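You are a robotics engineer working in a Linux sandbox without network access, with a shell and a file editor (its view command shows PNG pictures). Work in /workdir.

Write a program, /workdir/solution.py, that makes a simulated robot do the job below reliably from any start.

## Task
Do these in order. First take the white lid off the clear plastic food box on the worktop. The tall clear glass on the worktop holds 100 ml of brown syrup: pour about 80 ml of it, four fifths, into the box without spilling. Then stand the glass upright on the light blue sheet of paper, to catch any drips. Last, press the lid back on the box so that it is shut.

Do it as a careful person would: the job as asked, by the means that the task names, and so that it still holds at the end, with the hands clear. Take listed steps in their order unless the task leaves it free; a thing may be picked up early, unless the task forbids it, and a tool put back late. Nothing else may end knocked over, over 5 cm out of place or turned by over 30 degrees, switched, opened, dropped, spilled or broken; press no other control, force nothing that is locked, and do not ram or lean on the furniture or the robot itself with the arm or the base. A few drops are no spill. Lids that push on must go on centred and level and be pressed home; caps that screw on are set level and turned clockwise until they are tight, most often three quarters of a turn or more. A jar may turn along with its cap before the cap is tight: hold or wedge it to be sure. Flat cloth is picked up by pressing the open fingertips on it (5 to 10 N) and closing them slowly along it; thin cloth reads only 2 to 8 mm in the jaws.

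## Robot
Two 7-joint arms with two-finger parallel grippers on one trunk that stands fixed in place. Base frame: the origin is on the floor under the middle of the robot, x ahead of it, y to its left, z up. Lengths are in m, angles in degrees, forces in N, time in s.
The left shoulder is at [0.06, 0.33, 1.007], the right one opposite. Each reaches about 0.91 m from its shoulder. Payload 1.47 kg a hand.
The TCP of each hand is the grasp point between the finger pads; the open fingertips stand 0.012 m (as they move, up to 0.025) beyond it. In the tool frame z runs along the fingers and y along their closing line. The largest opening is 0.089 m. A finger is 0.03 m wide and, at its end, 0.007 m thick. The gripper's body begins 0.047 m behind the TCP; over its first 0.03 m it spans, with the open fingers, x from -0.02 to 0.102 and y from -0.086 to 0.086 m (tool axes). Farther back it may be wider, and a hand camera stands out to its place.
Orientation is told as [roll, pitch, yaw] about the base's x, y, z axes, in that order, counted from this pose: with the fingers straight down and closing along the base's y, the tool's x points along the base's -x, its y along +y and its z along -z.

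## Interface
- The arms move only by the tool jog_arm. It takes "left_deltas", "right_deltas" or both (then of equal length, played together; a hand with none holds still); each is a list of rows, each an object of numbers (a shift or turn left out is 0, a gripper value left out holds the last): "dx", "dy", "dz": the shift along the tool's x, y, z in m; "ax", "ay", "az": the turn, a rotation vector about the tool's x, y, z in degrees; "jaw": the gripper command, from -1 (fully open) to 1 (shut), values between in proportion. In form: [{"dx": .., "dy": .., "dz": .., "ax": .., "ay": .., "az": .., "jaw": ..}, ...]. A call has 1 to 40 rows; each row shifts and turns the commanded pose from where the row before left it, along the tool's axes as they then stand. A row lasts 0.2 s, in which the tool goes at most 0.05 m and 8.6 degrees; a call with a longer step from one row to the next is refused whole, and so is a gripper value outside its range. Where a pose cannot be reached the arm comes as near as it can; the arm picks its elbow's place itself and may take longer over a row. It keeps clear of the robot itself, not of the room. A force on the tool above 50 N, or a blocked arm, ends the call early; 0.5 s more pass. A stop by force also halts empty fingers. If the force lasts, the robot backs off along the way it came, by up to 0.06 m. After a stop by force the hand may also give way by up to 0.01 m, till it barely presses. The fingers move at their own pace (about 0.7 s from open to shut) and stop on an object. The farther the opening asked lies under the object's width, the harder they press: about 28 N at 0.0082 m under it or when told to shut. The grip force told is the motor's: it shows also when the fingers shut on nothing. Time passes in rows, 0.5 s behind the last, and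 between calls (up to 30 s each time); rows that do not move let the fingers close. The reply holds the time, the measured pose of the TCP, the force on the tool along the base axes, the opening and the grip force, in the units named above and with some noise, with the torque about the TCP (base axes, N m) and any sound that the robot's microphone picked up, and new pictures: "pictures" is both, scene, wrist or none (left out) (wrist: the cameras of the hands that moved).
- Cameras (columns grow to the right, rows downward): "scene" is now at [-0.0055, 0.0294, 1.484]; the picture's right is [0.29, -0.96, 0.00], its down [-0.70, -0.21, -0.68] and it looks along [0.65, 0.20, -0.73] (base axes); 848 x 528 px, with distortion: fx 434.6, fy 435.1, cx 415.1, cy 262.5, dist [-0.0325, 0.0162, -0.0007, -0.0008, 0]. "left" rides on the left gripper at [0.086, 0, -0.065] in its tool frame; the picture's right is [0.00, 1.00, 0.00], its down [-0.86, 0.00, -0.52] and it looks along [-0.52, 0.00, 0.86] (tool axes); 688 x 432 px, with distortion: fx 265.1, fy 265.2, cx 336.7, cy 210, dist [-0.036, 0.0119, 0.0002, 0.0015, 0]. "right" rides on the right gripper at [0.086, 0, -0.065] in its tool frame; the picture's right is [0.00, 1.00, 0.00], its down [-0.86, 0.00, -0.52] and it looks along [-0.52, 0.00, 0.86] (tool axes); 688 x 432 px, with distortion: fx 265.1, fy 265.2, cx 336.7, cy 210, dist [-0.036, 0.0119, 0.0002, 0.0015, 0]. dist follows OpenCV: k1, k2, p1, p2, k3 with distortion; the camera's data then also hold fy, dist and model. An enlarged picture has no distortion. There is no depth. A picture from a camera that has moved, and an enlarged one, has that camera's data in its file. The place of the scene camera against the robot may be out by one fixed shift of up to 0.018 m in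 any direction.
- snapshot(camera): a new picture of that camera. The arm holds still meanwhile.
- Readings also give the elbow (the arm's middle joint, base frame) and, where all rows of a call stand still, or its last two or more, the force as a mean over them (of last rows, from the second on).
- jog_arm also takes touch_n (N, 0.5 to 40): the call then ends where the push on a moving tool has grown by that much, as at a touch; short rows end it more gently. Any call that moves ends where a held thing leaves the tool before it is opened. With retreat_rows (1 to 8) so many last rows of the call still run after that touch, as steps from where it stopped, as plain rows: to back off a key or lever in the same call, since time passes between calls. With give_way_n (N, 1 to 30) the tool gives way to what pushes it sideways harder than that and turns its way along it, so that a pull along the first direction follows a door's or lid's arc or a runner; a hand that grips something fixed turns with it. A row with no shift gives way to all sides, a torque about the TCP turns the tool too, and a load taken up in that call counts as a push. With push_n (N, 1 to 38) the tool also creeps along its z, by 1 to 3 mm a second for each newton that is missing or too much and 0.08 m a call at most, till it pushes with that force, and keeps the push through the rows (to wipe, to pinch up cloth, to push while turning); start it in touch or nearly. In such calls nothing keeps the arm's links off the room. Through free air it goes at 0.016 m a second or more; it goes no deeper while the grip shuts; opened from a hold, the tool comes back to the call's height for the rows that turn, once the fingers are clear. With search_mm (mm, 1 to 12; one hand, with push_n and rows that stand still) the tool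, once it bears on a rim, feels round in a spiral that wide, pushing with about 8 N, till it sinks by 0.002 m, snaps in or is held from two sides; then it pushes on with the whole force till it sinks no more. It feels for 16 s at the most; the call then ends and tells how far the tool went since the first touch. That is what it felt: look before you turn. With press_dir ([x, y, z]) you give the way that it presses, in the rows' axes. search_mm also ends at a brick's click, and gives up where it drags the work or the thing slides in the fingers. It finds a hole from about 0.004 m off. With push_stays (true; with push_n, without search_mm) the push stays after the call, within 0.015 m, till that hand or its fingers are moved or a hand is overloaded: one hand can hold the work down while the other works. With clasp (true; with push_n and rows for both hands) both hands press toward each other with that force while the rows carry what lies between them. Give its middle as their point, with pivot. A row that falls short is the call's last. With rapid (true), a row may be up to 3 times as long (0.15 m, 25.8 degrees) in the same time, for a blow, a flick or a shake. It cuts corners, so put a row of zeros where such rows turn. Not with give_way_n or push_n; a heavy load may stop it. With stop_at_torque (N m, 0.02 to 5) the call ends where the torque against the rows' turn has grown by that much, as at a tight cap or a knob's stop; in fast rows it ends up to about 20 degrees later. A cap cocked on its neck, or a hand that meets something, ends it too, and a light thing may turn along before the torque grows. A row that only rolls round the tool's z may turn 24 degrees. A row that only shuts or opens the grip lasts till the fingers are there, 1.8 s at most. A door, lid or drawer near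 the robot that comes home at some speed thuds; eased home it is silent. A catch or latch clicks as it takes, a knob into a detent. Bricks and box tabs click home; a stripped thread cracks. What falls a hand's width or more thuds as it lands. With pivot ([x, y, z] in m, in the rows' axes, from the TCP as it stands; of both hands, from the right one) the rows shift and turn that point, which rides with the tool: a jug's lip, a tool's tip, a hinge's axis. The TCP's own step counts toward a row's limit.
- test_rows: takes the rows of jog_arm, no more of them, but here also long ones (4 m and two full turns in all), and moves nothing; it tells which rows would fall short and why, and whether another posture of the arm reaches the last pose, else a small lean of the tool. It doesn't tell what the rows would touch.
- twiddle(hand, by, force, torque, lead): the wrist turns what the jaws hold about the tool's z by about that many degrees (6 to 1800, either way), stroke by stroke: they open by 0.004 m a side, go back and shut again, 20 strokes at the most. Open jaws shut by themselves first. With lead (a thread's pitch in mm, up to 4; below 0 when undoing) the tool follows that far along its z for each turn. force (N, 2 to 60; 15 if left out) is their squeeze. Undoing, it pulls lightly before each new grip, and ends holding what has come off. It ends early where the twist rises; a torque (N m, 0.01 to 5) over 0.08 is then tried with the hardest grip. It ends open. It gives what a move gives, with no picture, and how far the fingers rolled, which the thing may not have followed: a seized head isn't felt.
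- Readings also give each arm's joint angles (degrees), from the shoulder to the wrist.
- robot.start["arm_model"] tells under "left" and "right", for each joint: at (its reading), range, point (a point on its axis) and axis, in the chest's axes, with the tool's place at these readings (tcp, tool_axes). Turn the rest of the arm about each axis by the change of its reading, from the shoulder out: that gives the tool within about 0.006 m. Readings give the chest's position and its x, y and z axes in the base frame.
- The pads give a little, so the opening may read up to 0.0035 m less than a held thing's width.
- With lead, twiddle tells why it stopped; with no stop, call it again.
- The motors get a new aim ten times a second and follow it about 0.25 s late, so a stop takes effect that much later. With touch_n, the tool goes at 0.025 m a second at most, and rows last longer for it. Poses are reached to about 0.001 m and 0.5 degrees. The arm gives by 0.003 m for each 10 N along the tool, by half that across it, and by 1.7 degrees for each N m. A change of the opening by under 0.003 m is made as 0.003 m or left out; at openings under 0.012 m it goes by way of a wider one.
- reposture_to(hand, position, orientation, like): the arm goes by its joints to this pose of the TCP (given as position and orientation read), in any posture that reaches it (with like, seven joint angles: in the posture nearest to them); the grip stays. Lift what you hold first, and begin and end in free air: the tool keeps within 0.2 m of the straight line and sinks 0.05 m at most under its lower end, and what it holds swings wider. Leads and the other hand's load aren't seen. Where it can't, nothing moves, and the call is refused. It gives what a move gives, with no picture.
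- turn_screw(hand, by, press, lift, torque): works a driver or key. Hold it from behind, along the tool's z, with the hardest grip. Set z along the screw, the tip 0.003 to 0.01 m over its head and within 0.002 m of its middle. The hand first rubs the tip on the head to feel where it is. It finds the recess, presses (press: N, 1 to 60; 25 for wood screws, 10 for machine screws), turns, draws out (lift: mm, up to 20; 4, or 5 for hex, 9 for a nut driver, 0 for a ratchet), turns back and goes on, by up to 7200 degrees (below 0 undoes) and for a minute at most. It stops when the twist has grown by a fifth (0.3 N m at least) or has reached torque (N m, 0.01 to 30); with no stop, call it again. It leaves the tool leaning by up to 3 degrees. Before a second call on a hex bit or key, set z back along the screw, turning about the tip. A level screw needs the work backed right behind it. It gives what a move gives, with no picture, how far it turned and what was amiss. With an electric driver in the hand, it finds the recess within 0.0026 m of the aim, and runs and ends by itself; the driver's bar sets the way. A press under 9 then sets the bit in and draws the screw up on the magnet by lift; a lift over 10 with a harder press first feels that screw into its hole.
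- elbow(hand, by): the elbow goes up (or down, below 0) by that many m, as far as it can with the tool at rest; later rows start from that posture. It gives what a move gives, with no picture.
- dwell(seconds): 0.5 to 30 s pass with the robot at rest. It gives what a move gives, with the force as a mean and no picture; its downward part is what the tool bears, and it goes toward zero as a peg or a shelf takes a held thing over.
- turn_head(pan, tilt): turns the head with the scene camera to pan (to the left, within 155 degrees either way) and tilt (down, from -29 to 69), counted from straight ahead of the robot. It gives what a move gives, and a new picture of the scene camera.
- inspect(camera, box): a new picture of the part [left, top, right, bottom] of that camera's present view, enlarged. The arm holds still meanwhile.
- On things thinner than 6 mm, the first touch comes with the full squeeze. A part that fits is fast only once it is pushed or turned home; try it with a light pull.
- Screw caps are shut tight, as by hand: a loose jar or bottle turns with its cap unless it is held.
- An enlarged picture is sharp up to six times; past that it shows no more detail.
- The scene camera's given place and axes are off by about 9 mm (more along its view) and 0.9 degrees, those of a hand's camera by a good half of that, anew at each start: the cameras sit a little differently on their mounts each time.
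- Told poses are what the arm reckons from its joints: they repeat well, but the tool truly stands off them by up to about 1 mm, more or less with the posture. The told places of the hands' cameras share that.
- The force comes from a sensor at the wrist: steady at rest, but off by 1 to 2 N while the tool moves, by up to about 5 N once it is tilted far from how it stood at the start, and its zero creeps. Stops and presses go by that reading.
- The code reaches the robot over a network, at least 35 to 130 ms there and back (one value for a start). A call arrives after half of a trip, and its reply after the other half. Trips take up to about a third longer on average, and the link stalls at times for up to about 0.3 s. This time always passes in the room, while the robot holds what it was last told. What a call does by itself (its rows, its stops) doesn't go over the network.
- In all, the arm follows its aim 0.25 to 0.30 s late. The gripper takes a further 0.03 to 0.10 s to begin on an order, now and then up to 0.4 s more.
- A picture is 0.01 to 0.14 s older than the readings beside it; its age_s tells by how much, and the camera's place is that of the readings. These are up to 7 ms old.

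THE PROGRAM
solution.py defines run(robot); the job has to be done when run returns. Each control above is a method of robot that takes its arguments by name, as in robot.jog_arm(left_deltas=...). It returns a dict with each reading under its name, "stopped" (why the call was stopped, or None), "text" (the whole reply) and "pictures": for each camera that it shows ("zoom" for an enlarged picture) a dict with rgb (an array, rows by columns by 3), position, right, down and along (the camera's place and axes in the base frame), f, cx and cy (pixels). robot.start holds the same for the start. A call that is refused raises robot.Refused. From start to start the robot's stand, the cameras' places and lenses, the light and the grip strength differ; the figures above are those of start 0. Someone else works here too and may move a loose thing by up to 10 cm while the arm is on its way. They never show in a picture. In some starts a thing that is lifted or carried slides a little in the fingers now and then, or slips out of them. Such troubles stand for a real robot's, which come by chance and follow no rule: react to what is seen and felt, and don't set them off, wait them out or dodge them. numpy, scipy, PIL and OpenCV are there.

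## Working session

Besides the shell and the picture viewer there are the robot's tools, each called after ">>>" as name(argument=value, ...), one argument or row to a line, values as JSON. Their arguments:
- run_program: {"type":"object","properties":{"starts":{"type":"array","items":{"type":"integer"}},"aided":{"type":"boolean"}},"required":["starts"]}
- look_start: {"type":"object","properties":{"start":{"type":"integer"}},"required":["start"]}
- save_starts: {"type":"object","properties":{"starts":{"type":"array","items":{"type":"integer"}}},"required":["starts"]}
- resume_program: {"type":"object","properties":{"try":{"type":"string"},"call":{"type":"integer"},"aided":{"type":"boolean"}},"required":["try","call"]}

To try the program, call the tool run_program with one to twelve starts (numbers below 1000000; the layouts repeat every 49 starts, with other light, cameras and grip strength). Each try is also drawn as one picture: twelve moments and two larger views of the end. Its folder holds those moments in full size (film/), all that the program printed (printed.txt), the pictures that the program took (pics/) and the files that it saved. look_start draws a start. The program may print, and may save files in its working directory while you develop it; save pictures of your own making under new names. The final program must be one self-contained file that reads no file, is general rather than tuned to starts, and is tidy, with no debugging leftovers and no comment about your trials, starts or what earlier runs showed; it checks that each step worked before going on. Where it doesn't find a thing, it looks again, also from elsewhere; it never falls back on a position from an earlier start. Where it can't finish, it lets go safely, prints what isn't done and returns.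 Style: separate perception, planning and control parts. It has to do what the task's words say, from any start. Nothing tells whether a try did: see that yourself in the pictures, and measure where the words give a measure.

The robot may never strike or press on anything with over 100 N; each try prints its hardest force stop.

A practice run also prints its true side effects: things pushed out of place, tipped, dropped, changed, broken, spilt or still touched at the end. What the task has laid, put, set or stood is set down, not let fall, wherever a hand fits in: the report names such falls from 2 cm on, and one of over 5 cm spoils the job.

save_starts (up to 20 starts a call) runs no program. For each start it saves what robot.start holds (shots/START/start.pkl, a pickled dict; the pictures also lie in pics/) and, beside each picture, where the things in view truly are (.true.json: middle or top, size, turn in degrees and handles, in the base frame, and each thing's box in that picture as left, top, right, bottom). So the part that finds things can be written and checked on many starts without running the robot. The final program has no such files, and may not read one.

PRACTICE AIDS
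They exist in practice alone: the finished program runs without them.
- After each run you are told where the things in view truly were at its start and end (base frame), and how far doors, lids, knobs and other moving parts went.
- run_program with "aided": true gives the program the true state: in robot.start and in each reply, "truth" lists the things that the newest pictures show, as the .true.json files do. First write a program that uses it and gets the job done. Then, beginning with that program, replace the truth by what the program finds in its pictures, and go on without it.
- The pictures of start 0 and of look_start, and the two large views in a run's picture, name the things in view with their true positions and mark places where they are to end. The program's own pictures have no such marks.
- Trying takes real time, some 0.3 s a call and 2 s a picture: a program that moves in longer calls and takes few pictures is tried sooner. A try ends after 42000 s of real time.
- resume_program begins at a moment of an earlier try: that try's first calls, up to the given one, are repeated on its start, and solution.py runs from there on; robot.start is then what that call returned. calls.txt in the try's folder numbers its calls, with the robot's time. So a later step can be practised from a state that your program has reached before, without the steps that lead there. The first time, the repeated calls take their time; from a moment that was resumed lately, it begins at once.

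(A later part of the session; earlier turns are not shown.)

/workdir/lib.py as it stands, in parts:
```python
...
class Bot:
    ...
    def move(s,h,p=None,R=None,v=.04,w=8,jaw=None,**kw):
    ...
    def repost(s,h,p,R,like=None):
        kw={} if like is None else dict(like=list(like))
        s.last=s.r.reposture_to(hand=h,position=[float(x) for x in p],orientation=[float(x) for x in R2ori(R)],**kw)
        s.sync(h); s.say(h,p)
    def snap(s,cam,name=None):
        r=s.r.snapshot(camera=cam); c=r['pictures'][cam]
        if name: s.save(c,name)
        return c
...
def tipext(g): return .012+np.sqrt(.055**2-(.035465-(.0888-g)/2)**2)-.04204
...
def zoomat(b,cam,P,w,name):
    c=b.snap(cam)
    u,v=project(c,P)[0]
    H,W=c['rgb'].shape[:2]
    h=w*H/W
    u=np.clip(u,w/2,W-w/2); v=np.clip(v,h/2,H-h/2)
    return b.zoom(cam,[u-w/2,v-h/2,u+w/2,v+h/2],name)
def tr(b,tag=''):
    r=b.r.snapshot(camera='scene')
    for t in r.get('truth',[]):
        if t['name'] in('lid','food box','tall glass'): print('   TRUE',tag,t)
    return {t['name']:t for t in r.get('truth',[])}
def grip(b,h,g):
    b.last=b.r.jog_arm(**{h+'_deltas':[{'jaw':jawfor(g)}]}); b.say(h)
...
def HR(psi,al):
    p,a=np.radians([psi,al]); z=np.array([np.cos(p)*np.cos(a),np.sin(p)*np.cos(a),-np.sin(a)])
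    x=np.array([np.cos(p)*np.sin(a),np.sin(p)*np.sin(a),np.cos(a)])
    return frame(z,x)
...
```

```bash
cd /workdir && ls && cat lib.py && cat e14.py && cat mk.sh show.sh geo.py
```

```text
e1.py
e10.py
e11.py
e12.py
e13.py
e14.py
e2.py
e3.py
e4.py
e5.py
e6.py
e7.py
e8.py
e9.py
geo.py
kin.py
lib.py
mk.sh
mont.py
pics
runs
shots
show.sh
solution.py
start0
tab.py
import numpy as np, cv2, pickle, time
from scipy.spatial.transform import Rotation as Rot
R0=np.diag([-1.,1.,-1.])
def ori2R(o): return Rot.from_euler('xyz',o,degrees=True).as_matrix()@R0
def R2ori(R): return Rot.from_matrix(R@R0.T).as_euler('xyz',degrees=True)
def unit(v): v=np.asarray(v,float); return v/np.linalg.norm(v)
def frame(z,x):
    z=unit(z); x=np.asarray(x,float); x=unit(x-z*(x@z)); return np.column_stack([x,np.cross(z,x),z])
def rot(axis,deg): return Rot.from_rotvec(unit(axis)*np.radians(deg)).as_matrix()
def project(c,P):
    P=np.atleast_2d(P)-c['position']
    z=P@c['along']; x=P@c['right']/z; y=P@c['down']/z
    k1,k2,p1,p2,k3=c.get('dist',[0]*5)
    r=x*x+y*y; g=1+k1*r+k2*r*r
    xd=x*g+2*p1*x*y+p2*(r+2*x*x); yd=y*g+p1*(r+2*y*y)+2*p2*x*y
    return np.column_stack([c['f']*xd+c['cx'],c.get('fy',c['f'])*yd+c['cy']])
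class Bot:
    def __init__(s,robot):
        s.r=robot; s.last=robot.start; s.n=0
        s.p={};s.R={}
        for h in('left','right'): s.sync(h)
    def sync(s,h):
        s.p[h]=np.array(s.last[h+'_position']); s.R[h]=ori2R(s.last[h+'_orientation'])
    def rows(s,h,p,R,n):
        p0,R0_=s.p[h],s.R[h]; rv=Rot.from_matrix(R0_.T@R).as_rotvec()
        out=[]
        for i in range(n):
            Ri=R0_@Rot.from_rotvec(rv*i/n).as_matrix()
            d=Ri.T@(p-p0)/n; a=np.degrees(rv)/n
            out.append(dict(dx=d[0],dy=d[1],dz=d[2],ax=a[0],ay=a[1],az=a[2]))
        return [{k:float(v) for k,v in r.items()} for r in out]
    def steps(s,h,p,R,v,w):
        return max(1,int(np.ceil(max(np.linalg.norm(p-s.p[h])/v,np.degrees(Rot.from_matrix(s.R[h].T@R).magnitude())/w))))
    def move(s,h,p=None,R=None,v=.04,w=8,jaw=None,**kw):
        p=s.p[h] if p is None else np.array(p,float); R=s.R[h] if R is None else R
        n=s.steps(h,p,R,v,w); rows=s.rows(h,p,R,n)
        if jaw is not None: rows[0]['jaw']=float(jaw)
        for i in range(0,n,40):
            s.last=s.r.jog_arm(**{h+'_deltas':rows[i:i+40]},**kw)
            if s.last['stopped']: break
        s.p[h],s.R[h]=p,R
        if s.last['stopped'] or 'push_n' in kw or 'give_way_n' in kw: s.sync(h)
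        s.say(h,p)
        return s.last
    def say(s,h,p=None):
        l=s.last
        print(f"t={l['t']} {h} pos",l[h+'_position'],'' if p is None else ('err',np.round((np.array(l[h+'_position'])-p)*1000,1).tolist()),'ori',l[h+'_orientation'],'F',l[h+'_force'],'T',l[h+'_wrist_torque'],'gap',l[h+'_finger_gap'],l[h+'_grip_force'],'J',l[h+'_joint angles'],'stop',l['stopped'])
        ex=[x for x in l['text'].split('\n') if not x.startswith(('left_','right_','t:','chest','head pan'))]
        if ex: print('   ',ex)
    def repost(s,h,p,R,like=None):
        kw={} if like is None else dict(like=list(like))
        s.last=s.r.reposture_to(hand=h,position=[float(x) for x in p],orientation=[float(x) for x in R2ori(R)],**kw)
        s.sync(h); s.say(h,p)
    def snap(s,cam,name=None):
        r=s.r.snapshot(camera=cam); c=r['pictures'][cam]
        if name: s.save(c,name)
        return c
    def zoom(s,cam,box,name=None):
        r=s.r.inspect(camera=cam,box=[int(x) for x in box]); c=r['pictures']['zoom']
        if name: s.save(c,name)
        return c
    def save(s,c,name):
        cv2.imwrite(name+'.png',c['rgb'][...,::-1]); pickle.dump(c,open(name+'.pkl','wb'))
def truth(r):
    return {t['name']:t for t in r['truth']} if isinstance(r['truth'],list) else r['truth']
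def tipext(g): return .012+np.sqrt(.055**2-(.035465-(.0888-g)/2)**2)-.04204
def jawfor(g): return float(np.clip(1-2*g/.0888,-1,1))
def zoomat(b,cam,P,w,name):
    c=b.snap(cam)
    u,v=project(c,P)[0]
    H,W=c['rgb'].shape[:2]
    h=w*H/W
    u=np.clip(u,w/2,W-w/2); v=np.clip(v,h/2,H-h/2)
    return b.zoom(cam,[u-w/2,v-h/2,u+w/2,v+h/2],name)
def tr(b,tag=''):
    r=b.r.snapshot(camera='scene')
    for t in r.get('truth',[]):
        if t['name'] in('lid','food box','tall glass'): print('   TRUE',tag,t)
    return {t['name']:t for t in r.get('truth',[])}
def grip(b,h,g):
    b.last=b.r.jog_arm(**{h+'_deltas':[{'jaw':jawfor(g)}]}); b.say(h)
def both(b,pl=None,pr=None,Rl=None,Rr=None,v=.03,w=6,**kw):
    T={'left':(pl,Rl),'right':(pr,Rr)}
    T={h:(b.p[h] if p is None else np.array(p,float),b.R[h] if R is None else R) for h,(p,R) in T.items()}
    n=max(b.steps(h,*T[h],v,w) for h in T)
    b.last=b.r.jog_arm(**{h+'_deltas':b.rows(h,*T[h],n) for h in T},**kw)
    for h in T:
        b.p[h],b.R[h]=T[h]
        if b.last['stopped'] or 'push_n' in kw: b.sync(h)
    b.say('left',T['left'][0]);b.say('right',T['right'][0])
def HR(psi,al):
    p,a=np.radians([psi,al]); z=np.array([np.cos(p)*np.cos(a),np.sin(p)*np.cos(a),-np.sin(a)])
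    x=np.array([np.cos(p)*np.sin(a),np.sin(p)*np.sin(a),np.cos(a)])
    return frame(z,x)
def arc(b,h,piv,axis,deg,w=4,shift=(0,0,0),**kw):
    n=max(1,int(np.ceil(abs(deg)/w))); p0=b.p[h].copy(); Rr=b.R[h].copy(); rows=[]; piv=np.array(piv)
    for k in range(1,n+1):
        Q=rot(axis,deg*k/n); p=piv+Q@(p0-piv)+np.array(shift)*k/n
        rows+=b.rows(h,p,Q@Rr,1); b.p[h],b.R[h]=p,Q@Rr
    for i in range(0,n,40):
        b.last=b.r.jog_arm(**{h+'_deltas':rows[i:i+40]},**kw)
    if b.last['stopped']: b.sync(h)
    b.say(h,b.p[h])
def HB(psi,al,th=0):
    p=np.radians(psi)
    return rot([np.cos(p),np.sin(p),0],-th)@HR(psi,al)@rot([0,0,1],180)
def hdir(psi): return np.array([np.cos(np.radians(psi)),np.sin(np.radians(psi)),0])
def follow(b,h,poses,**kw):
    rows=[]
    for p,R in poses:
        rows+=b.rows(h,np.array(p),R,1); b.p[h],b.R[h]=np.array(p),R
    for i in range(0,len(rows),40):
        b.last=b.r.jog_arm(**{h+'_deltas':rows[i:i+40]},**kw)
    if b.last['stopped']: b.sync(h)
    b.say(h,b.p[h])
def run(robot):
    b=Bot(robot)
    R1=HR(-90,27)
    Ct=R1.T@(np.array([.4645-.0453,.1+.0813,.965])-np.array([.4649,.2051,.9588]))
    for k,(dx,dy,dz,yaw) in enumerate([(0,0,0,0),(.002,0,0,0),(-.002,.001,0,0),(0,0,0,1),(0,0,0,-1),(.003,-.001,0,0),(0,0,.002,0),(0,0,-.002,0),(-.003,0,0,0)]):
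        T=tr(b); B=np.array(T['food box']['centre']); yaw+=T['food box']['yaw']+90
        if T['lid']['tilt']>3: return
        print('OFFSET',dx,dy,dz,yaw)
        Q=rot([0,0,1],yaw)
        def put(ox,oy,d,pitch,roll):
            R=Q@rot([1,0,0],-pitch)@rot([0,1,0],-roll)@R1
            C=np.array([B[0]+dx,B[1]+dy,.975+dz])+Q@np.array([-.045+ox/1e3,.081+oy/1e3,-d/1e3])
            return C-R@Ct,R
        W=np.array([(-4,10,-20,9,7),(-4,10,7.5,9,7),(-4,-2,7.5,9,7),(-4,-6,7.5,-.7,7),(2,-6.5,7.5,-.7,7),(6,-7,7.5,-.5,0)])
        b.move('left',*put(*W[0]),v=.03)
        for a,c,n in zip(W[:-1],W[1:],(5,4,8,3,6)):
            follow(b,'left',[put(*(a+(c-a)*(i+1)/n)) for i in range(n)])
        T=tr(b)
        if T['lid']['tilt']>2: return
        if k<8: b.move('left',b.p['left']+[0,0,.028],v=.005)
    grip(b,'left',.064)
    tr(b)
    b.move('left',b.p['left']+[0,.05,0],v=.02)
    b.move('left',b.p['left']+[0,.05,.08],v=.03)
    tr(b)
#!/bin/bash
cat lib.py $1 > solution.py
#!/bin/bash
grep -v "joints allow" $1/printed.txt | grep -v "${3:-tall glass}" | sed "s/'size': [^]]*],//; s/'name': //; s/'centre': //; s/'foot_top_z'://" | cut -c1-${2:-150}
from lib import *
def ray(c,uv):
    uv=np.atleast_2d(np.asarray(uv,float))
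    K=np.array([[c['f'],0,c['cx']],[0,c.get('fy',c['f']),c['cy']],[0,0,1]])
    d=c.get('dist'); d=np.zeros(5) if d is None else np.asarray(d,float)
    n=cv2.undistortPoints(uv[:,None,:],K,d)[:,0]
    return n[:,:1]*c['right']+n[:,1:]*c['down']+c['along']
def hit(c,uv,ax,val):
    r=ray(c,uv); t=(val-c['position'][ax])/r[:,ax]
    return c['position']+r*t[:,None]
def load(f): return pickle.load(open(f,'rb'))
```

```bash
cd /workdir && cat e12.py && echo ------- && cat e9.py && cat kin.py && ls runs
```

```text
def run(robot):
    b=Bot(robot)
    T=truth(robot.start)
    L=np.array(T['lid']['centre'])
    robot.turn_head(pan=5,tilt=45)
    R=HR(90,24)
    b.repost('right',L+[0,-.16,.1],R,like=[39,12,-15,129,97,62,-137])
    b.move('right',[L[0],L[1]-.13,.942],R)
    b.move('right',[L[0],L[1]-.062,.942],R,v=.008)
    grip(b,'right',0)
    R1=R=HR(-90,27)
    b.repost('left',L+[0,.2,.1],R,like=[-18,11,1,132,73,96,-145])
    grip(b,'left',.064)
    off=R@np.array([.015,0,tipext(.051)])
    tip=np.array([L[0],L[1]+.079,.9615])
    b.move('left',tip-off+[0,.03,0])
    b.move('left',tip-off,v=.003)
    grip(b,'left',.0)
    tr(b)
    Nt=R1.T@(np.array([L[0],L[1]+.082,.965])-b.last['left_position'])
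    piv=np.array([L[0],L[1]-.056,.956])
    arc(b,'right',piv,[1,0,0],-26,w=2)
    print('LF',b.last['left_force'],b.last['left_wrist_torque']); tr(b)
    b.move('left',b.p['left']+[0,0,.002],v=.002)
    arc(b,'right',piv,[1,0,0],26,w=3)
    b.move('left',b.p['left']+[0,0,.036],v=.004)
    tr(b)
    grip(b,'right',.089)
    b.move('right',b.p['right']+[0,-.08,0],v=.02)
    b.move('right',b.p['right']+[0,-.06,.08])
    def put(F,yaw,pitch):
        R=rot([0,0,1],yaw)@rot([1,0,0],-pitch)@R1
        return np.array(F)-R@Nt,R
    for k,(dx,dy,yaw) in enumerate([(0,0,0),(.002,0,0),(-.002,.001,0),(0,0,1),(.003,0,0),(-.002,0,1),(0,0,0)]):
        T=tr(b); B=np.array(T['food box']['centre']); yaw+=T['food box']['yaw']+90
        if T['lid']['tilt']>3: return
        print('OFFSET',dx,dy,yaw)
        Q=rot([0,0,1],yaw); a=Q[:,1]
        F=B*[1,1,0]+[dx,dy,0]+a*.081
        b.move('left',*put(F+a*.015+[0,0,.995],yaw,11),v=.03)
        b.move('left',*put(F+a*.015+[0,0,.969],yaw,11),v=.005)
        b.move('left',*put(F-a*.003+[0,0,.969],yaw,11),v=.003)
        tr(b)
        if k==0: zoomat(b,'scene',B+[0,0,.02],150,'s0');b.snap('left','l0')
        follow(b,'left',[put(F-a*.003+[0,0,.969-.002*(11-p)/11],yaw,p) for p in np.arange(10,-.1,-1)])
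        T=tr(b)
        if T['lid']['tilt']>2: return
        if k<6: b.move('left',b.p['left']+[0,0,.028],v=.005)
    grip(b,'left',.064)
    tr(b)
    b.move('left',b.p['left']+[0,.05,0],v=.02)
    b.move('left',b.p['left']+[0,.05,.08],v=.03)
    tr(b)
-------
def run(robot):
    b=Bot(robot)
    T=tr(b)
    G=np.array(T['tall glass']['centre']); G[2]=.914
    B=np.array(T['food box']['centre'])
    al=20; hg=.10; ps=70
    R=HB(60,al); P=G+[0,0,hg]
    b.repost('right',P-hdir(60)*.12+[0,0,.04],R,like=[8,-5,-13,133,92,60,55])
    b.snap('right','r1')
    b.move('right',P-hdir(60)*.09,R)
    b.snap('right','r2')
    b.move('right',P-hdir(60)*.002,R,v=.01)
    grip(b,'right',0)
    b.snap('right','r3')
    zoomat(b,'scene',G+[0,0,.07],140,'s1')
    print(robot.dwell(seconds=1)['right_force'])
    b.move('right',b.p['right']+[0,0,.03],v=.01)
    print(robot.dwell(seconds=1)['right_force'])
    tr(b)
    b.snap('right','r4')
    def pose(th):
        R=HB(ps,al,th); Q=rot(hdir(ps),-th); d=hdir(ps+90)
        t=np.radians(th)
        lip=Q@(np.array([0,0,.15-hg])+.0315*d)+Q@hdir(ps)*.002
        p=np.array([B[0],B[1]-.01,0])-.012*d-lip
        p[2]=max(1.06,.99+hg*np.cos(t)+.0315*np.sin(t))
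        return p,R
    b.move('right',b.p['right']+[0,0,.05],v=.02)
    b.move('right',*pose(0),v=.02,w=4)
    follow(b,'right',[pose(t) for t in np.arange(5,71,5)])
    tr(b)
    b.snap('right','q0');zoomat(b,'scene',B+[0.02,-.02,.07],200,'p0')
    follow(b,'right',[pose(t) for t in np.arange(73,89,3)])
    for k in range(1,12):
        r=robot.dwell(seconds=.5 if k<7 else 2)
        print(k,r['t'],r['right_force'],r['right_wrist_torque'])
        b.snap('right',f'q{k}');b.zoom('scene',[300,170,500,295],f'p{k}')
    tr(b)
    follow(b,'right',[pose(t) for t in np.arange(85,-1,-5)])
    for k in range(3):
        print(robot.dwell(seconds=2)['right_force'])
        b.snap('right',f'u{k}')
    zoomat(b,'scene',b.p['right']-[0,0,.03],140,'s3')
    tr(b)
from lib import *
class Kin:
    def __init__(s,start,h):
        m=start['arm_model'][h]
        C=np.array(start['chest axes']).T; o=np.array(start['chest position'])
        s.at=np.array(m['at']); s.lo,s.hi=np.array(m['range']).T
        s.pt=np.array(m['point'])@C.T+o; a=np.array(m['axis'])@C.T; s.ax=a/np.linalg.norm(a,axis=1)[:,None]
        s.tcp=C@np.array(m['tcp'])+o; s.R=Rot.from_matrix(C@np.array(m['tool_axes']).T).as_matrix()
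    def fk(s,q):
        Rs=Rot.from_rotvec(s.ax*np.radians(q-s.at)[:,None]).as_matrix()
        R=np.eye(3);t=np.zeros(3);P=[];A=[]
        for i in range(7):
            P.append(R@s.pt[i]+t);A.append(R@s.ax[i])
            t=t+R@(s.pt[i]-Rs[i]@s.pt[i]);R=R@Rs[i]
        return R@s.tcp+t,R@s.R,np.array(P),np.array(A)
    def ik(s,p,R,q,it=80,pref=None):
        q=np.array(q,float)
        for _ in range(it):
            pp,RR,P,A=s.fk(q)
            e=np.r_[p-pp,.3*Rot.from_matrix(R@RR.T).as_rotvec()]
            if np.linalg.norm(e)<1e-4: return q
            J=np.vstack([np.cross(A,pp-P).T,.3*A.T])
            d=J.T@np.linalg.solve(J@J.T+1e-4*np.eye(6),e)
            d*=min(1,.3/np.abs(d).max())
            q=np.clip(q+np.degrees(d),s.lo+1,s.hi-1)
        return None
004_start4
005_start0
006_start4
007_start4
008_start4
009_start4
010_start4
011_start4
012_start4
013_start4
014_start4
015_start4
016_start4
017_start4
018_start4
019_start4
020_start4
```

```bash
cd /workdir && cat runs/020_start4/calls.txt | cut -c1-120 | head -60; ./show.sh runs/020_start4 170 | head -50; cat e13.py
```

```text
1 1.2 s turn_head
2 3.6 s reposture_to
3 5.0 s jog_arm
4 7.4 s jog_arm
5 9.1 s jog_arm
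6 11.4 s reposture_to
7 12.4 s jog_arm
8 14.0 s jog_arm
9 16.6 s jog_arm
10 18.1 s jog_arm
11 18.2 s snapshot
12 21.4 s jog_arm
13 21.4 s snapshot
14 22.4 s jog_arm
15 24.8 s jog_arm
16 27.4 s jog_arm
17 27.5 s snapshot
18 28.5 s jog_arm
19 29.9 s jog_arm
20 31.1 s jog_arm
21 31.1 s snapshot
22 31.2 s snapshot
23 32.2 s jog_arm
24 33.8 s jog_arm
25 35.2 s jog_arm
26 37.4 s jog_arm
27 38.6 s jog_arm
28 40.4 s jog_arm
29 40.5 s snapshot
30 42.3 s jog_arm
31 42.3 s snapshot
32 43.3 s jog_arm
33 44.9 s jog_arm
34 46.3 s jog_arm
35 48.5 s jog_arm
36 49.7 s jog_arm
37 51.5 s jog_arm
38 51.5 s snapshot
39 53.3 s jog_arm
40 53.4 s snapshot
41 54.4 s jog_arm
42 56.0 s jog_arm
43 57.4 s jog_arm
44 59.6 s jog_arm
45 60.8 s jog_arm
46 62.6 s jog_arm
47 62.6 s snapshot
48 64.4 s jog_arm
49 64.5 s snapshot
50 65.5 s jog_arm
51 67.1 s jog_arm
52 68.5 s jog_arm
53 70.7 s jog_arm
54 71.9 s jog_arm
55 73.7 s jog_arm
56 73.7 s snapshot
57 75.5 s jog_arm
58 75.6 s snapshot
59 76.6 s jog_arm
60 78.2 s jog_arm
   TRUE  {'food box', [0.464, 0.101, 0.944],  'yaw': -90.0, 'tilt': 0,  [0.914, 0.975]}
   TRUE  {'lid', [0.465, 0.1, 1.012],  'yaw': -90.0, 'tilt': 1,  [1.003, 1.021]}
OFFSET 0 0 0 0.0
t=32.2 left pos [0.4613, 0.2167, 0.9906] ('err', [0.2, 1.3, -0.1]) ori [-22.2, 70.6, 70.6] F [0.2, -0.1, -0.6] T [0.0, 0.0, -0.04] gap 0.05 28.1 J [-17.9, -0.9, 1.0, 134.
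t=33.8 left pos [0.461, 0.2159, 0.9632] ('err', [-0.1, 0.5, 0.0]) ori [-22.0, 70.5, 70.7] F [0.2, 0.0, -0.5] T [0.02, 0.0, -0.04] gap 0.05 28.0 J [-17.5, 2.4, 1.2, 135.8,
t=35.2 left pos [0.4601, 0.2034, 0.9627] ('err', [-1.0, -0.0, -0.5]) ori [-22.0, 70.5, 70.7] F [0.2, 0.1, -0.7] T [-0.02, 0.0, -0.04] gap 0.05 28.2 J [-16.6, 1.8, 2.1, 13
t=37.4 left pos [0.4609, 0.2006, 0.9671] ('err', [-0.2, 0.8, -0.1]) ori [-15.1, 61.4, 76.7] F [0.0, 0.1, -0.4] T [-0.05, -0.01, -0.04] gap 0.05 27.9 J [-14.7, -3.6, 4.0, 
t=38.6 left pos [0.4672, 0.1991, 0.9669] ('err', [0.1, -0.2, -0.3]) ori [-15.1, 61.4, 76.7] F [-0.2, 0.3, -0.4] T [0.01, -0.02, 0.01] gap 0.05 28.0 J [-14.4, -2.6, 4.2, 1
t=40.4 left pos [0.4706, 0.1993, 0.9609] ('err', [-0.1, 0.4, -0.6]) ori [-0.7, 62.5, 89.3] F [-0.4, 0.2, -0.4] T [0.01, -0.01, -0.03] gap 0.05 27.8 J [-14.4, 1.0, 4.1, 13
   TRUE  {'food box', [0.47, 0.095, 0.944],  'yaw': -90.0, 'tilt': 0,  [0.914, 0.975]}
   TRUE  {'lid', [0.47, 0.095, 0.976],  'yaw': -90.0, 'tilt': 0,  [0.967, 0.985]}
t=42.3 left pos [0.4704, 0.1996, 0.9892] ('err', [-0.3, 0.7, -0.3]) ori [-0.8, 62.5, 89.3] F [-0.2, 0.1, -0.3] T [0.03, -0.02, 0.02] gap 0.05 27.5 J [-14.5, -2.0, 3.8, 13
   TRUE  {'food box', [0.47, 0.094, 0.944],  'yaw': -90.0, 'tilt': 0,  [0.914, 0.975]}
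   TRUE  {'lid', [0.47, 0.095, 1.004],  'yaw': -90.0, 'tilt': 0,  [0.995, 1.013]}
OFFSET 0.002 0 0 0.0
t=43.3 left pos [0.4693, 0.2097, 0.9907] ('err', [0.2, 1.3, 0.0]) ori [-21.9, 70.9, 70.5] F [-0.2, -0.2, -0.6] T [0.0, -0.02, 0.0] gap 0.05 27.4 J [-16.7, 0.5, 1.2, 133.5
t=44.9 left pos [0.4683, 0.2094, 0.9624] ('err', [-0.8, 1.0, -0.8]) ori [-21.6, 70.8, 70.7] F [-0.2, 0.2, -0.5] T [0.0, -0.02, 0.02] gap 0.05 27.3 J [-16.5, 3.8, 1.3, 134
t=46.3 left pos [0.4684, 0.1976, 0.9627] ('err', [-0.7, 1.2, -0.5]) ori [-21.7, 70.8, 70.6] F [-0.1, 0.2, -0.5] T [-0.01, -0.01, 0.01] gap 0.05 28.3 J [-15.5, 3.2, 2.2, 1
t=48.5 left pos [0.4691, 0.1941, 0.9671] ('err', [-0.0, 1.3, -0.1]) ori [-15.0, 61.3, 76.8] F [0.1, 0.3, 0.0] T [-0.16, -0.01, -0.02] gap 0.05 28.3 J [-13.4, -2.5, 4.1, 1
t=49.7 left pos [0.4747, 0.1933, 0.9665] ('err', [-0.4, 1.0, -0.7]) ori [-14.8, 61.3, 76.8] F [-0.2, 0.2, -0.7] T [-0.01, -0.01, -0.05] gap 0.05 27.7 J [-13.2, -1.4, 4.2,
t=51.5 left pos [0.4784, 0.1927, 0.9608] ('err', [-0.3, 0.8, -0.7]) ori [-0.4, 62.3, 89.8] F [-0.2, 0.2, -0.4] T [0.01, -0.02, -0.03] gap 0.05 27.8 J [-13.2, 2.1, 4.2, 13
   TRUE  {'food box', [0.478, 0.088, 0.944],  'yaw': -90.0, 'tilt': 0,  [0.914, 0.975]}
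   TRUE  {'lid', [0.478, 0.088, 0.976],  'yaw': -90.0, 'tilt': 0,  [0.967, 0.985]}
t=53.3 left pos [0.4781, 0.1933, 0.9894] ('err', [-0.6, 1.4, -0.1]) ori [-0.4, 62.3, 89.7] F [0.0, 0.1, -0.6] T [-0.01, -0.01, -0.01] gap 0.05 27.6 J [-13.3, -0.9, 3.9, 1
   TRUE  {'food box', [0.478, 0.088, 0.944],  'yaw': -90.0, 'tilt': 0,  [0.914, 0.975]}
   TRUE  {'lid', [0.478, 0.089, 1.004],  'yaw': -90.0, 'tilt': 0,  [0.995, 1.014]}
OFFSET -0.002 0.001 0 0.0
t=54.4 left pos [0.4734, 0.2043, 0.9904] ('err', [0.3, 0.9, -0.3]) ori [-22.5, 70.9, 69.9] F [0.0, 0.0, -0.8] T [-0.05, -0.02, -0.02] gap 0.05 28.1 J [-15.7, 1.1, 1.2, 13
t=56.0 left pos [0.4727, 0.2044, 0.9622] ('err', [-0.4, 1.0, -1.0]) ori [-22.1, 70.9, 70.2] F [-0.3, -0.1, -0.7] T [-0.01, -0.02, 0.03] gap 0.05 28.2 J [-15.5, 4.3, 1.3, 
t=57.4 left pos [0.4724, 0.1918, 0.9628] ('err', [-0.7, 0.4, -0.4]) ori [-22.0, 70.9, 70.3] F [-0.1, 0.3, -0.7] T [-0.03, -0.02, 0.01] gap 0.05 27.6 J [-14.5, 3.7, 2.3, 1
t=59.6 left pos [0.4728, 0.1887, 0.9664] ('err', [-0.3, 0.9, -0.8]) ori [-15.1, 61.3, 76.6] F [0.3, 0.1, -0.3] T [0.02, 0.0, -0.03] gap 0.05 27.6 J [-12.4, -1.9, 4.0, 134
t=60.8 left pos [0.4792, 0.1881, 0.9666] ('err', [0.1, 0.8, -0.6]) ori [-15.1, 61.3, 76.6] F [-0.2, 0.1, -0.7] T [-0.01, -0.01, -0.01] gap 0.05 27.4 J [-12.3, -0.8, 4.1, 
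t=62.6 left pos [0.4828, 0.1886, 0.9611] ('err', [0.1, 1.7, -0.4]) ori [-0.9, 62.5, 89.1] F [-0.3, -0.1, -0.7] T [-0.01, -0.03, 0.03] gap 0.05 27.8 J [-12.3, 2.8, 4.0, 13
   TRUE  {'food box', [0.482, 0.084, 0.944],  'yaw': -90.0, 'tilt': 0,  [0.914, 0.975]}
   TRUE  {'lid', [0.482, 0.084, 0.977],  'yaw': -90.0, 'tilt': 1,  [0.967, 0.986]}
t=64.4 left pos [0.4821, 0.1882, 0.989] ('err', [-0.6, 1.3, -0.5]) ori [-0.9, 62.5, 89.1] F [0.1, -0.1, -0.5] T [0.02, 0.0, -0.04] gap 0.05 28.1 J [-12.4, -0.3, 3.8, 129.
   TRUE  {'food box', [0.482, 0.084, 0.944],  'yaw': -90.0, 'tilt': 0,  [0.914, 0.975]}
   TRUE  {'lid', [0.482, 0.083, 1.004],  'yaw': -90.0, 'tilt': 1,  [0.995, 1.014]}
OFFSET 0 0 0 1.0
t=65.5 left pos [0.4767, 0.1996, 0.9911] ('err', [-0.4, 1.3, 0.4]) ori [-22.6, 70.5, 70.6] F [0.0, -0.2, -1.0] T [-0.06, -0.02, -0.01] gap 0.05 27.6 J [-14.8, 0.5, 1.3, 1
t=67.1 left pos [0.4764, 0.1993, 0.9624] ('err', [-0.7, 1.0, -0.8]) ori [-22.4, 70.5, 70.8] F [0.1, 0.2, -0.1] T [-0.05, 0.01, -0.06] gap 0.05 27.9 J [-14.6, 3.9, 1.4, 13
t=68.5 left pos [0.4769, 0.1876, 0.9622] ('err', [-0.4, 1.3, -1.0]) ori [-22.4, 70.5, 70.9] F [-0.1, 0.3, -0.2] T [-0.02, -0.02, 0.04] gap 0.05 28.0 J [-13.6, 3.5, 2.3, 1
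t=70.7 left pos [0.477, 0.1847, 0.9672] ('err', [-0.4, 2.0, -0.0]) ori [-15.3, 62.0, 77.7] F [0.4, 0.5, 0.9] T [-0.27, 0.05, 0.03] gap 0.05 28.2 J [-11.7, -1.8, 3.9, 135.
t=71.9 left pos [0.4827, 0.1837, 0.9666] ('err', [-0.7, 1.4, -0.6]) ori [-14.9, 61.5, 77.8] F [-0.3, 0.0, -0.2] T [-0.04, -0.01, -0.02] gap 0.05 27.6 J [-11.4, -0.8, 4.1,
t=73.7 left pos [0.4867, 0.1834, 0.9613] ('err', [-0.3, 1.4, -0.2]) ori [-0.3, 62.5, 90.7] F [0.2, -0.1, -0.4] T [0.03, 0.01, -0.03] gap 0.05 27.4 J [-11.4, 2.6, 4.0, 130
   TRUE  {'food box', [0.489, 0.079, 0.944],  'yaw': -89.0, 'tilt': 0,  [0.914, 0.975]}
   TRUE  {'lid', [0.489, 0.079, 0.976],  'yaw': -89.0, 'tilt': 0,  [0.967, 0.985]}
t=75.5 left pos [0.4866, 0.1838, 0.9889] ('err', [-0.4, 1.8, -0.6]) ori [-0.3, 62.5, 90.7] F [0.1, 0.0, -0.5] T [0.01, 0.01, -0.03] gap 0.05 28.1 J [-11.6, -0.2, 3.7, 129
   TRUE  {'food box', [0.489, 0.079, 0.944],  'yaw': -89.0, 'tilt': 0,  [0.914, 0.975]}
   TRUE  {'lid', [0.489, 0.079, 1.004],  'yaw': -89.0, 'tilt': 0,  [0.995, 1.013]}
def run(robot):
    b=Bot(robot); b.say=lambda *a:None
    p0=b.p['left'].copy()
    for ax in (0,1):
        for d in list(np.arange(0,3.1,.5))+list(np.arange(2.5,-3.1,-.5))+[-1.5,0]:
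            p=p0.copy(); p[ax]+=d/1000
            b.move('left',p)
            r=robot.dwell(seconds=.5)
            print(ax,d,'dl',np.round((r['left_position']-p0)*1000,1),'FL',r['left_force'],r['left_wrist_torque'],'FR',r['right_force'],r['right_position'])
```

View /workdir/start0/pics/000_scene.png

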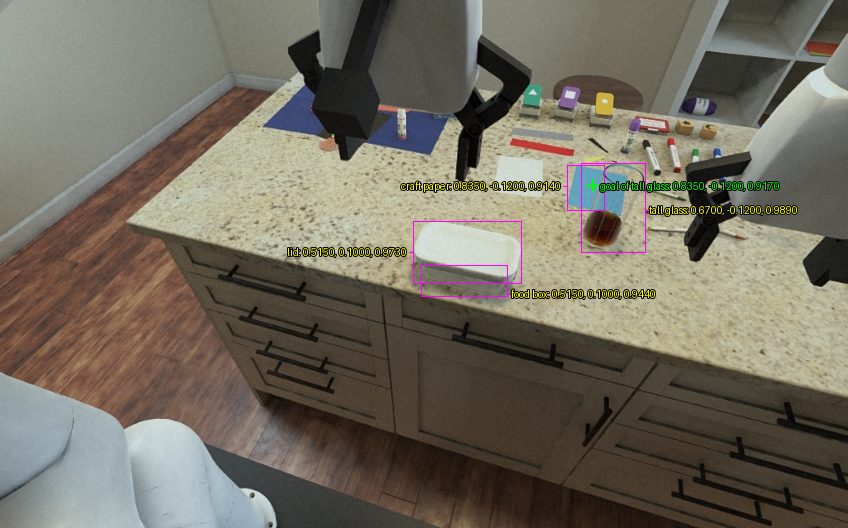

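```bash
cd /workdir && cat > e15.py <<'EOF'
def run(robot):
    b=Bot(robot)
    T=tr(b)
    grip(b,'left',.064)
    tr(b)
    b.move('left',b.p['left']+[0,.05,0],v=.02)
    b.move('left',b.p['left']+[0,.05,.08],v=.03)
    T=tr(b)
    L=np.array(T['lid']['centre'])
    zoomat(b,'scene',L-[0,0,.02],150,'s0')
    R=HR(90,90)
    grip(b,'right',0)
    b.repost('right',[L[0],L[1],1.04],R)
    b.snap('right','r0')
    b.move('right',[L[0],L[1],.978+tipext(0)+.012],R)
    print(robot.dwell(seconds=.5)['right_force'])
    b.move('right',[L[0],L[1],.978+tipext(0)-.005],R,v=.002,touch_n=2)
    tr(b)
    for k in range(14):
        b.move('right',b.p['right']-[0,0,.001],R)
        r=robot.dwell(seconds=.5); print('   dwell',r['right_position'],r['right_force'],r['text'].split('\n')[-1])
        tr(b)
        if r['right_force'][2]>36: break
    b.move('right',b.p['right']+[0,0,.06],R,v=.02)
    b.move('right',b.p['right']+[0,-.15,.03],R,v=.04)
    tr(b)
    zoomat(b,'scene',L-[0,0,.02],150,'s1')
EOF
./mk.sh e15.py
```

```text
(no output)
```

>>> resume_program(
  try="020_start4",
  call=29,
  aided=true,
)

```text
start 4: the program ran to its end; ended at 82 s after 62 calls; force stops 0; side effects: none; picture: runs/021_start4/film.png
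truly, at the start (base frame, m): food box middle [0.465, 0.1, 0.944], turned -90.0 degrees; tall glass middle [0.62, -0.12, 0.989], turned -90.0 degrees; craft paper middle [0.785, -0.12, 0.914], its own corners [[0.713, -0.058, 0.914], [0.705, -0.172, 0.916], [0.857, -0.182, 0.914], [0.864, -0.069, 0.914]], 100% lying open; lid middle [0.465, 0.1, 0.973], turned -90.0 degrees
truly, at the end (base frame, m): food box middle [0.471, 0.094, 0.944], turned -90.0 degrees; tall glass middle [0.62, -0.12, 0.989], turned -90.0 degrees; craft paper middle [0.785, -0.12, 0.914], its own corners [[0.713, -0.058, 0.914], [0.705, -0.172, 0.916], [0.857, -0.182, 0.914], [0.864, -0.069, 0.914]], 100% lying open; lid middle [0.47, 0.094, 0.975], turned -90.0 degrees; crayon middle [0.692, -0.26, 0.918], turned -78.0 degrees; middle cupboard drawer middle [0.693, 0.0, 0.79], slid to 0.0 (shut 0.0, open 0.575); note paper middle [0.785, 0.05, 0.914], its own corners [[0.711, 0.094, 0.914], [0.72, -0.006, 0.916], [0.859, 0.006, 0.914], [0.85, 0.106, 0.914]], 100% lying open; crayon middle [0.75, -0.255, 0.918], turned -69.0 degrees; top left drawer unit drawer middle [0.693, 0.5, 0.789], slid to 0.0 (shut 0.0, open 0.575); glue stick middle [0.855, 0.347, 0.957], turned -142.0 degrees; crayon middle [0.718, -0.345, 0.918], turned -106.0 degrees; crayon middle [0.808, -0.25, 0.918], turned -104.0 degrees
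truly, parts that move: middle cupboard drawer slides from 0 (shut) to 575 (open) mm: 0 at the start, 0 to 0 on the way, 0 at the end; glue slides from 0 (shut) to 20 (open) mm: 8 at the start, 8 to 8 on the way, 8 at the end; glue stick knob turns from 0 (shut) to 1800 (open) degrees: 720 at the start, 720 to 720 on the way, 720 at the end; top left drawer unit drawer slides from 0 (shut) to 575 (open) mm: 0 at the start, 0 to 0 on the way, 0 at the end
.4, -90.0] F [-2.2, -1.2, 16.6] T [-0.14, 0.0, -0.04] gap 0.0 22.1 J [56.9, 23.5, -14.2, 81.0, 5.7, 75.7, -47.5] stop None
    ["right joints allow a turn about the tool's z of: [240.0, -130.0]"]
   dwell [0.4716, 0.0955, 1.0035] [-2.2, -1.2, 16.6] head pan, tilt: [4.9, 44.9]
   TRUE  {'name': 'food box', 'centre': [0.471, 0.095, 0.944], 'size': [0.162, 0.09, 0.061], 'yaw': -90.0, 'tilt': 0, 'foot_top_z': [0.914, 0.975]}
   TRUE  {'name': 'tall glass', 'centre': [0.62, -0.12, 0.989], 'size': [0.064, 0.062, 0.15], 'yaw': -90.0, 'tilt': 0, 'foot_top_z': [0.914, 1.064]}
   TRUE  {'name': 'lid', 'centre': [0.471, 0.095, 0.974], 'size': [0.17, 0.098, 0.017], 'yaw': -90.0, 'tilt': 0, 'foot_top_z': [0.966, 0.983]}
t=77.9 right pos [0.4717, 0.0955, 1.0035] ('err', [0.2, 0.6, 13.7]) ori [0.5, 0.4, -90.0] F [-2.8, -1.7, 17.9] T [-0.15, 0.0, -0.04] gap 0.0 21.9 J [56.9, 23.4, -14.2, 81.0, 5.7, 75.6, -47.5] stop None
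    ["right joints allow a turn about the tool's z of: [240.0, -130.0]"]
   dwell [0.4717, 0.0955, 1.0035] [-2.5, -1.6, 17.9] head pan, tilt: [4.9, 44.9]
   TRUE  {'name': 'food box', 'centre': [0.471, 0.095, 0.944], 'size': [0.162, 0.09, 0.061], 'yaw': -90.0, 'tilt': 0, 'foot_top_z': [0.914, 0.975]}
   TRUE  {'name': 'tall glass', 'centre': [0.62, -0.12, 0.989], 'size': [0.064, 0.062, 0.15], 'yaw': -90.0, 'tilt': 0, 'foot_top_z': [0.914, 1.064]}
   TRUE  {'name': 'lid', 'centre': [0.471, 0.095, 0.974], 'size': [0.17, 0.098, 0.017], 'yaw': -90.0, 'tilt': 0, 'foot_top_z': [0.966, 0.983]}
t=80.2 right pos [0.4712, 0.0949, 1.0487] ('err', [-0.3, 0.0, -1.1]) ori [0.0, 0.0, -90.0] F [0.1, 0.0, 0.4] T [0.01, 0.02, 0.0] gap 0.0 22.5 J [55.7, 24.4, -13.5, 71.9, 5.6, 84.4, -47.3] stop None
    ["right joints allow a turn about the tool's z of: [240.0, -130.0]"]
t=81.8 right pos [0.4713, -0.0559, 1.0793] ('err', [-0.2, -0.8, -0.5]) ori [0.0, 0.1, -90.0] F [-0.3, -0.8, 0.4] T [0.11, -0.04, -0.01] gap 0.0 22.6 J [49.6, 3.3, -16.5, 94.8, 1.0, 82.0, -57.1] stop None
    ["right joints allow a turn about the tool's z of: [230.0, -110.0]"]
   TRUE  {'name': 'food box', 'centre': [0.471, 0.094, 0.944], 'size': [0.162, 0.09, 0.061], 'yaw': -90.0, 'tilt': 0, 'foot_top_z': [0.914, 0.975]}
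   TRUE  {'name': 'tall glass', 'centre': [0.62, -0.12, 0.989], 'size': [0.064, 0.062, 0.15], 'yaw': -90.0, 'tilt': 0, 'foot_top_z': [0.914, 1.064]}
   TRUE  {'name': 'lid', 'centre': [0.47, 0.094, 0.975], 'size': [0.17, 0.098, 0.017], 'yaw': -90.0, 'tilt': 0, 'foot_top_z': [0.966, 0.983]}
```

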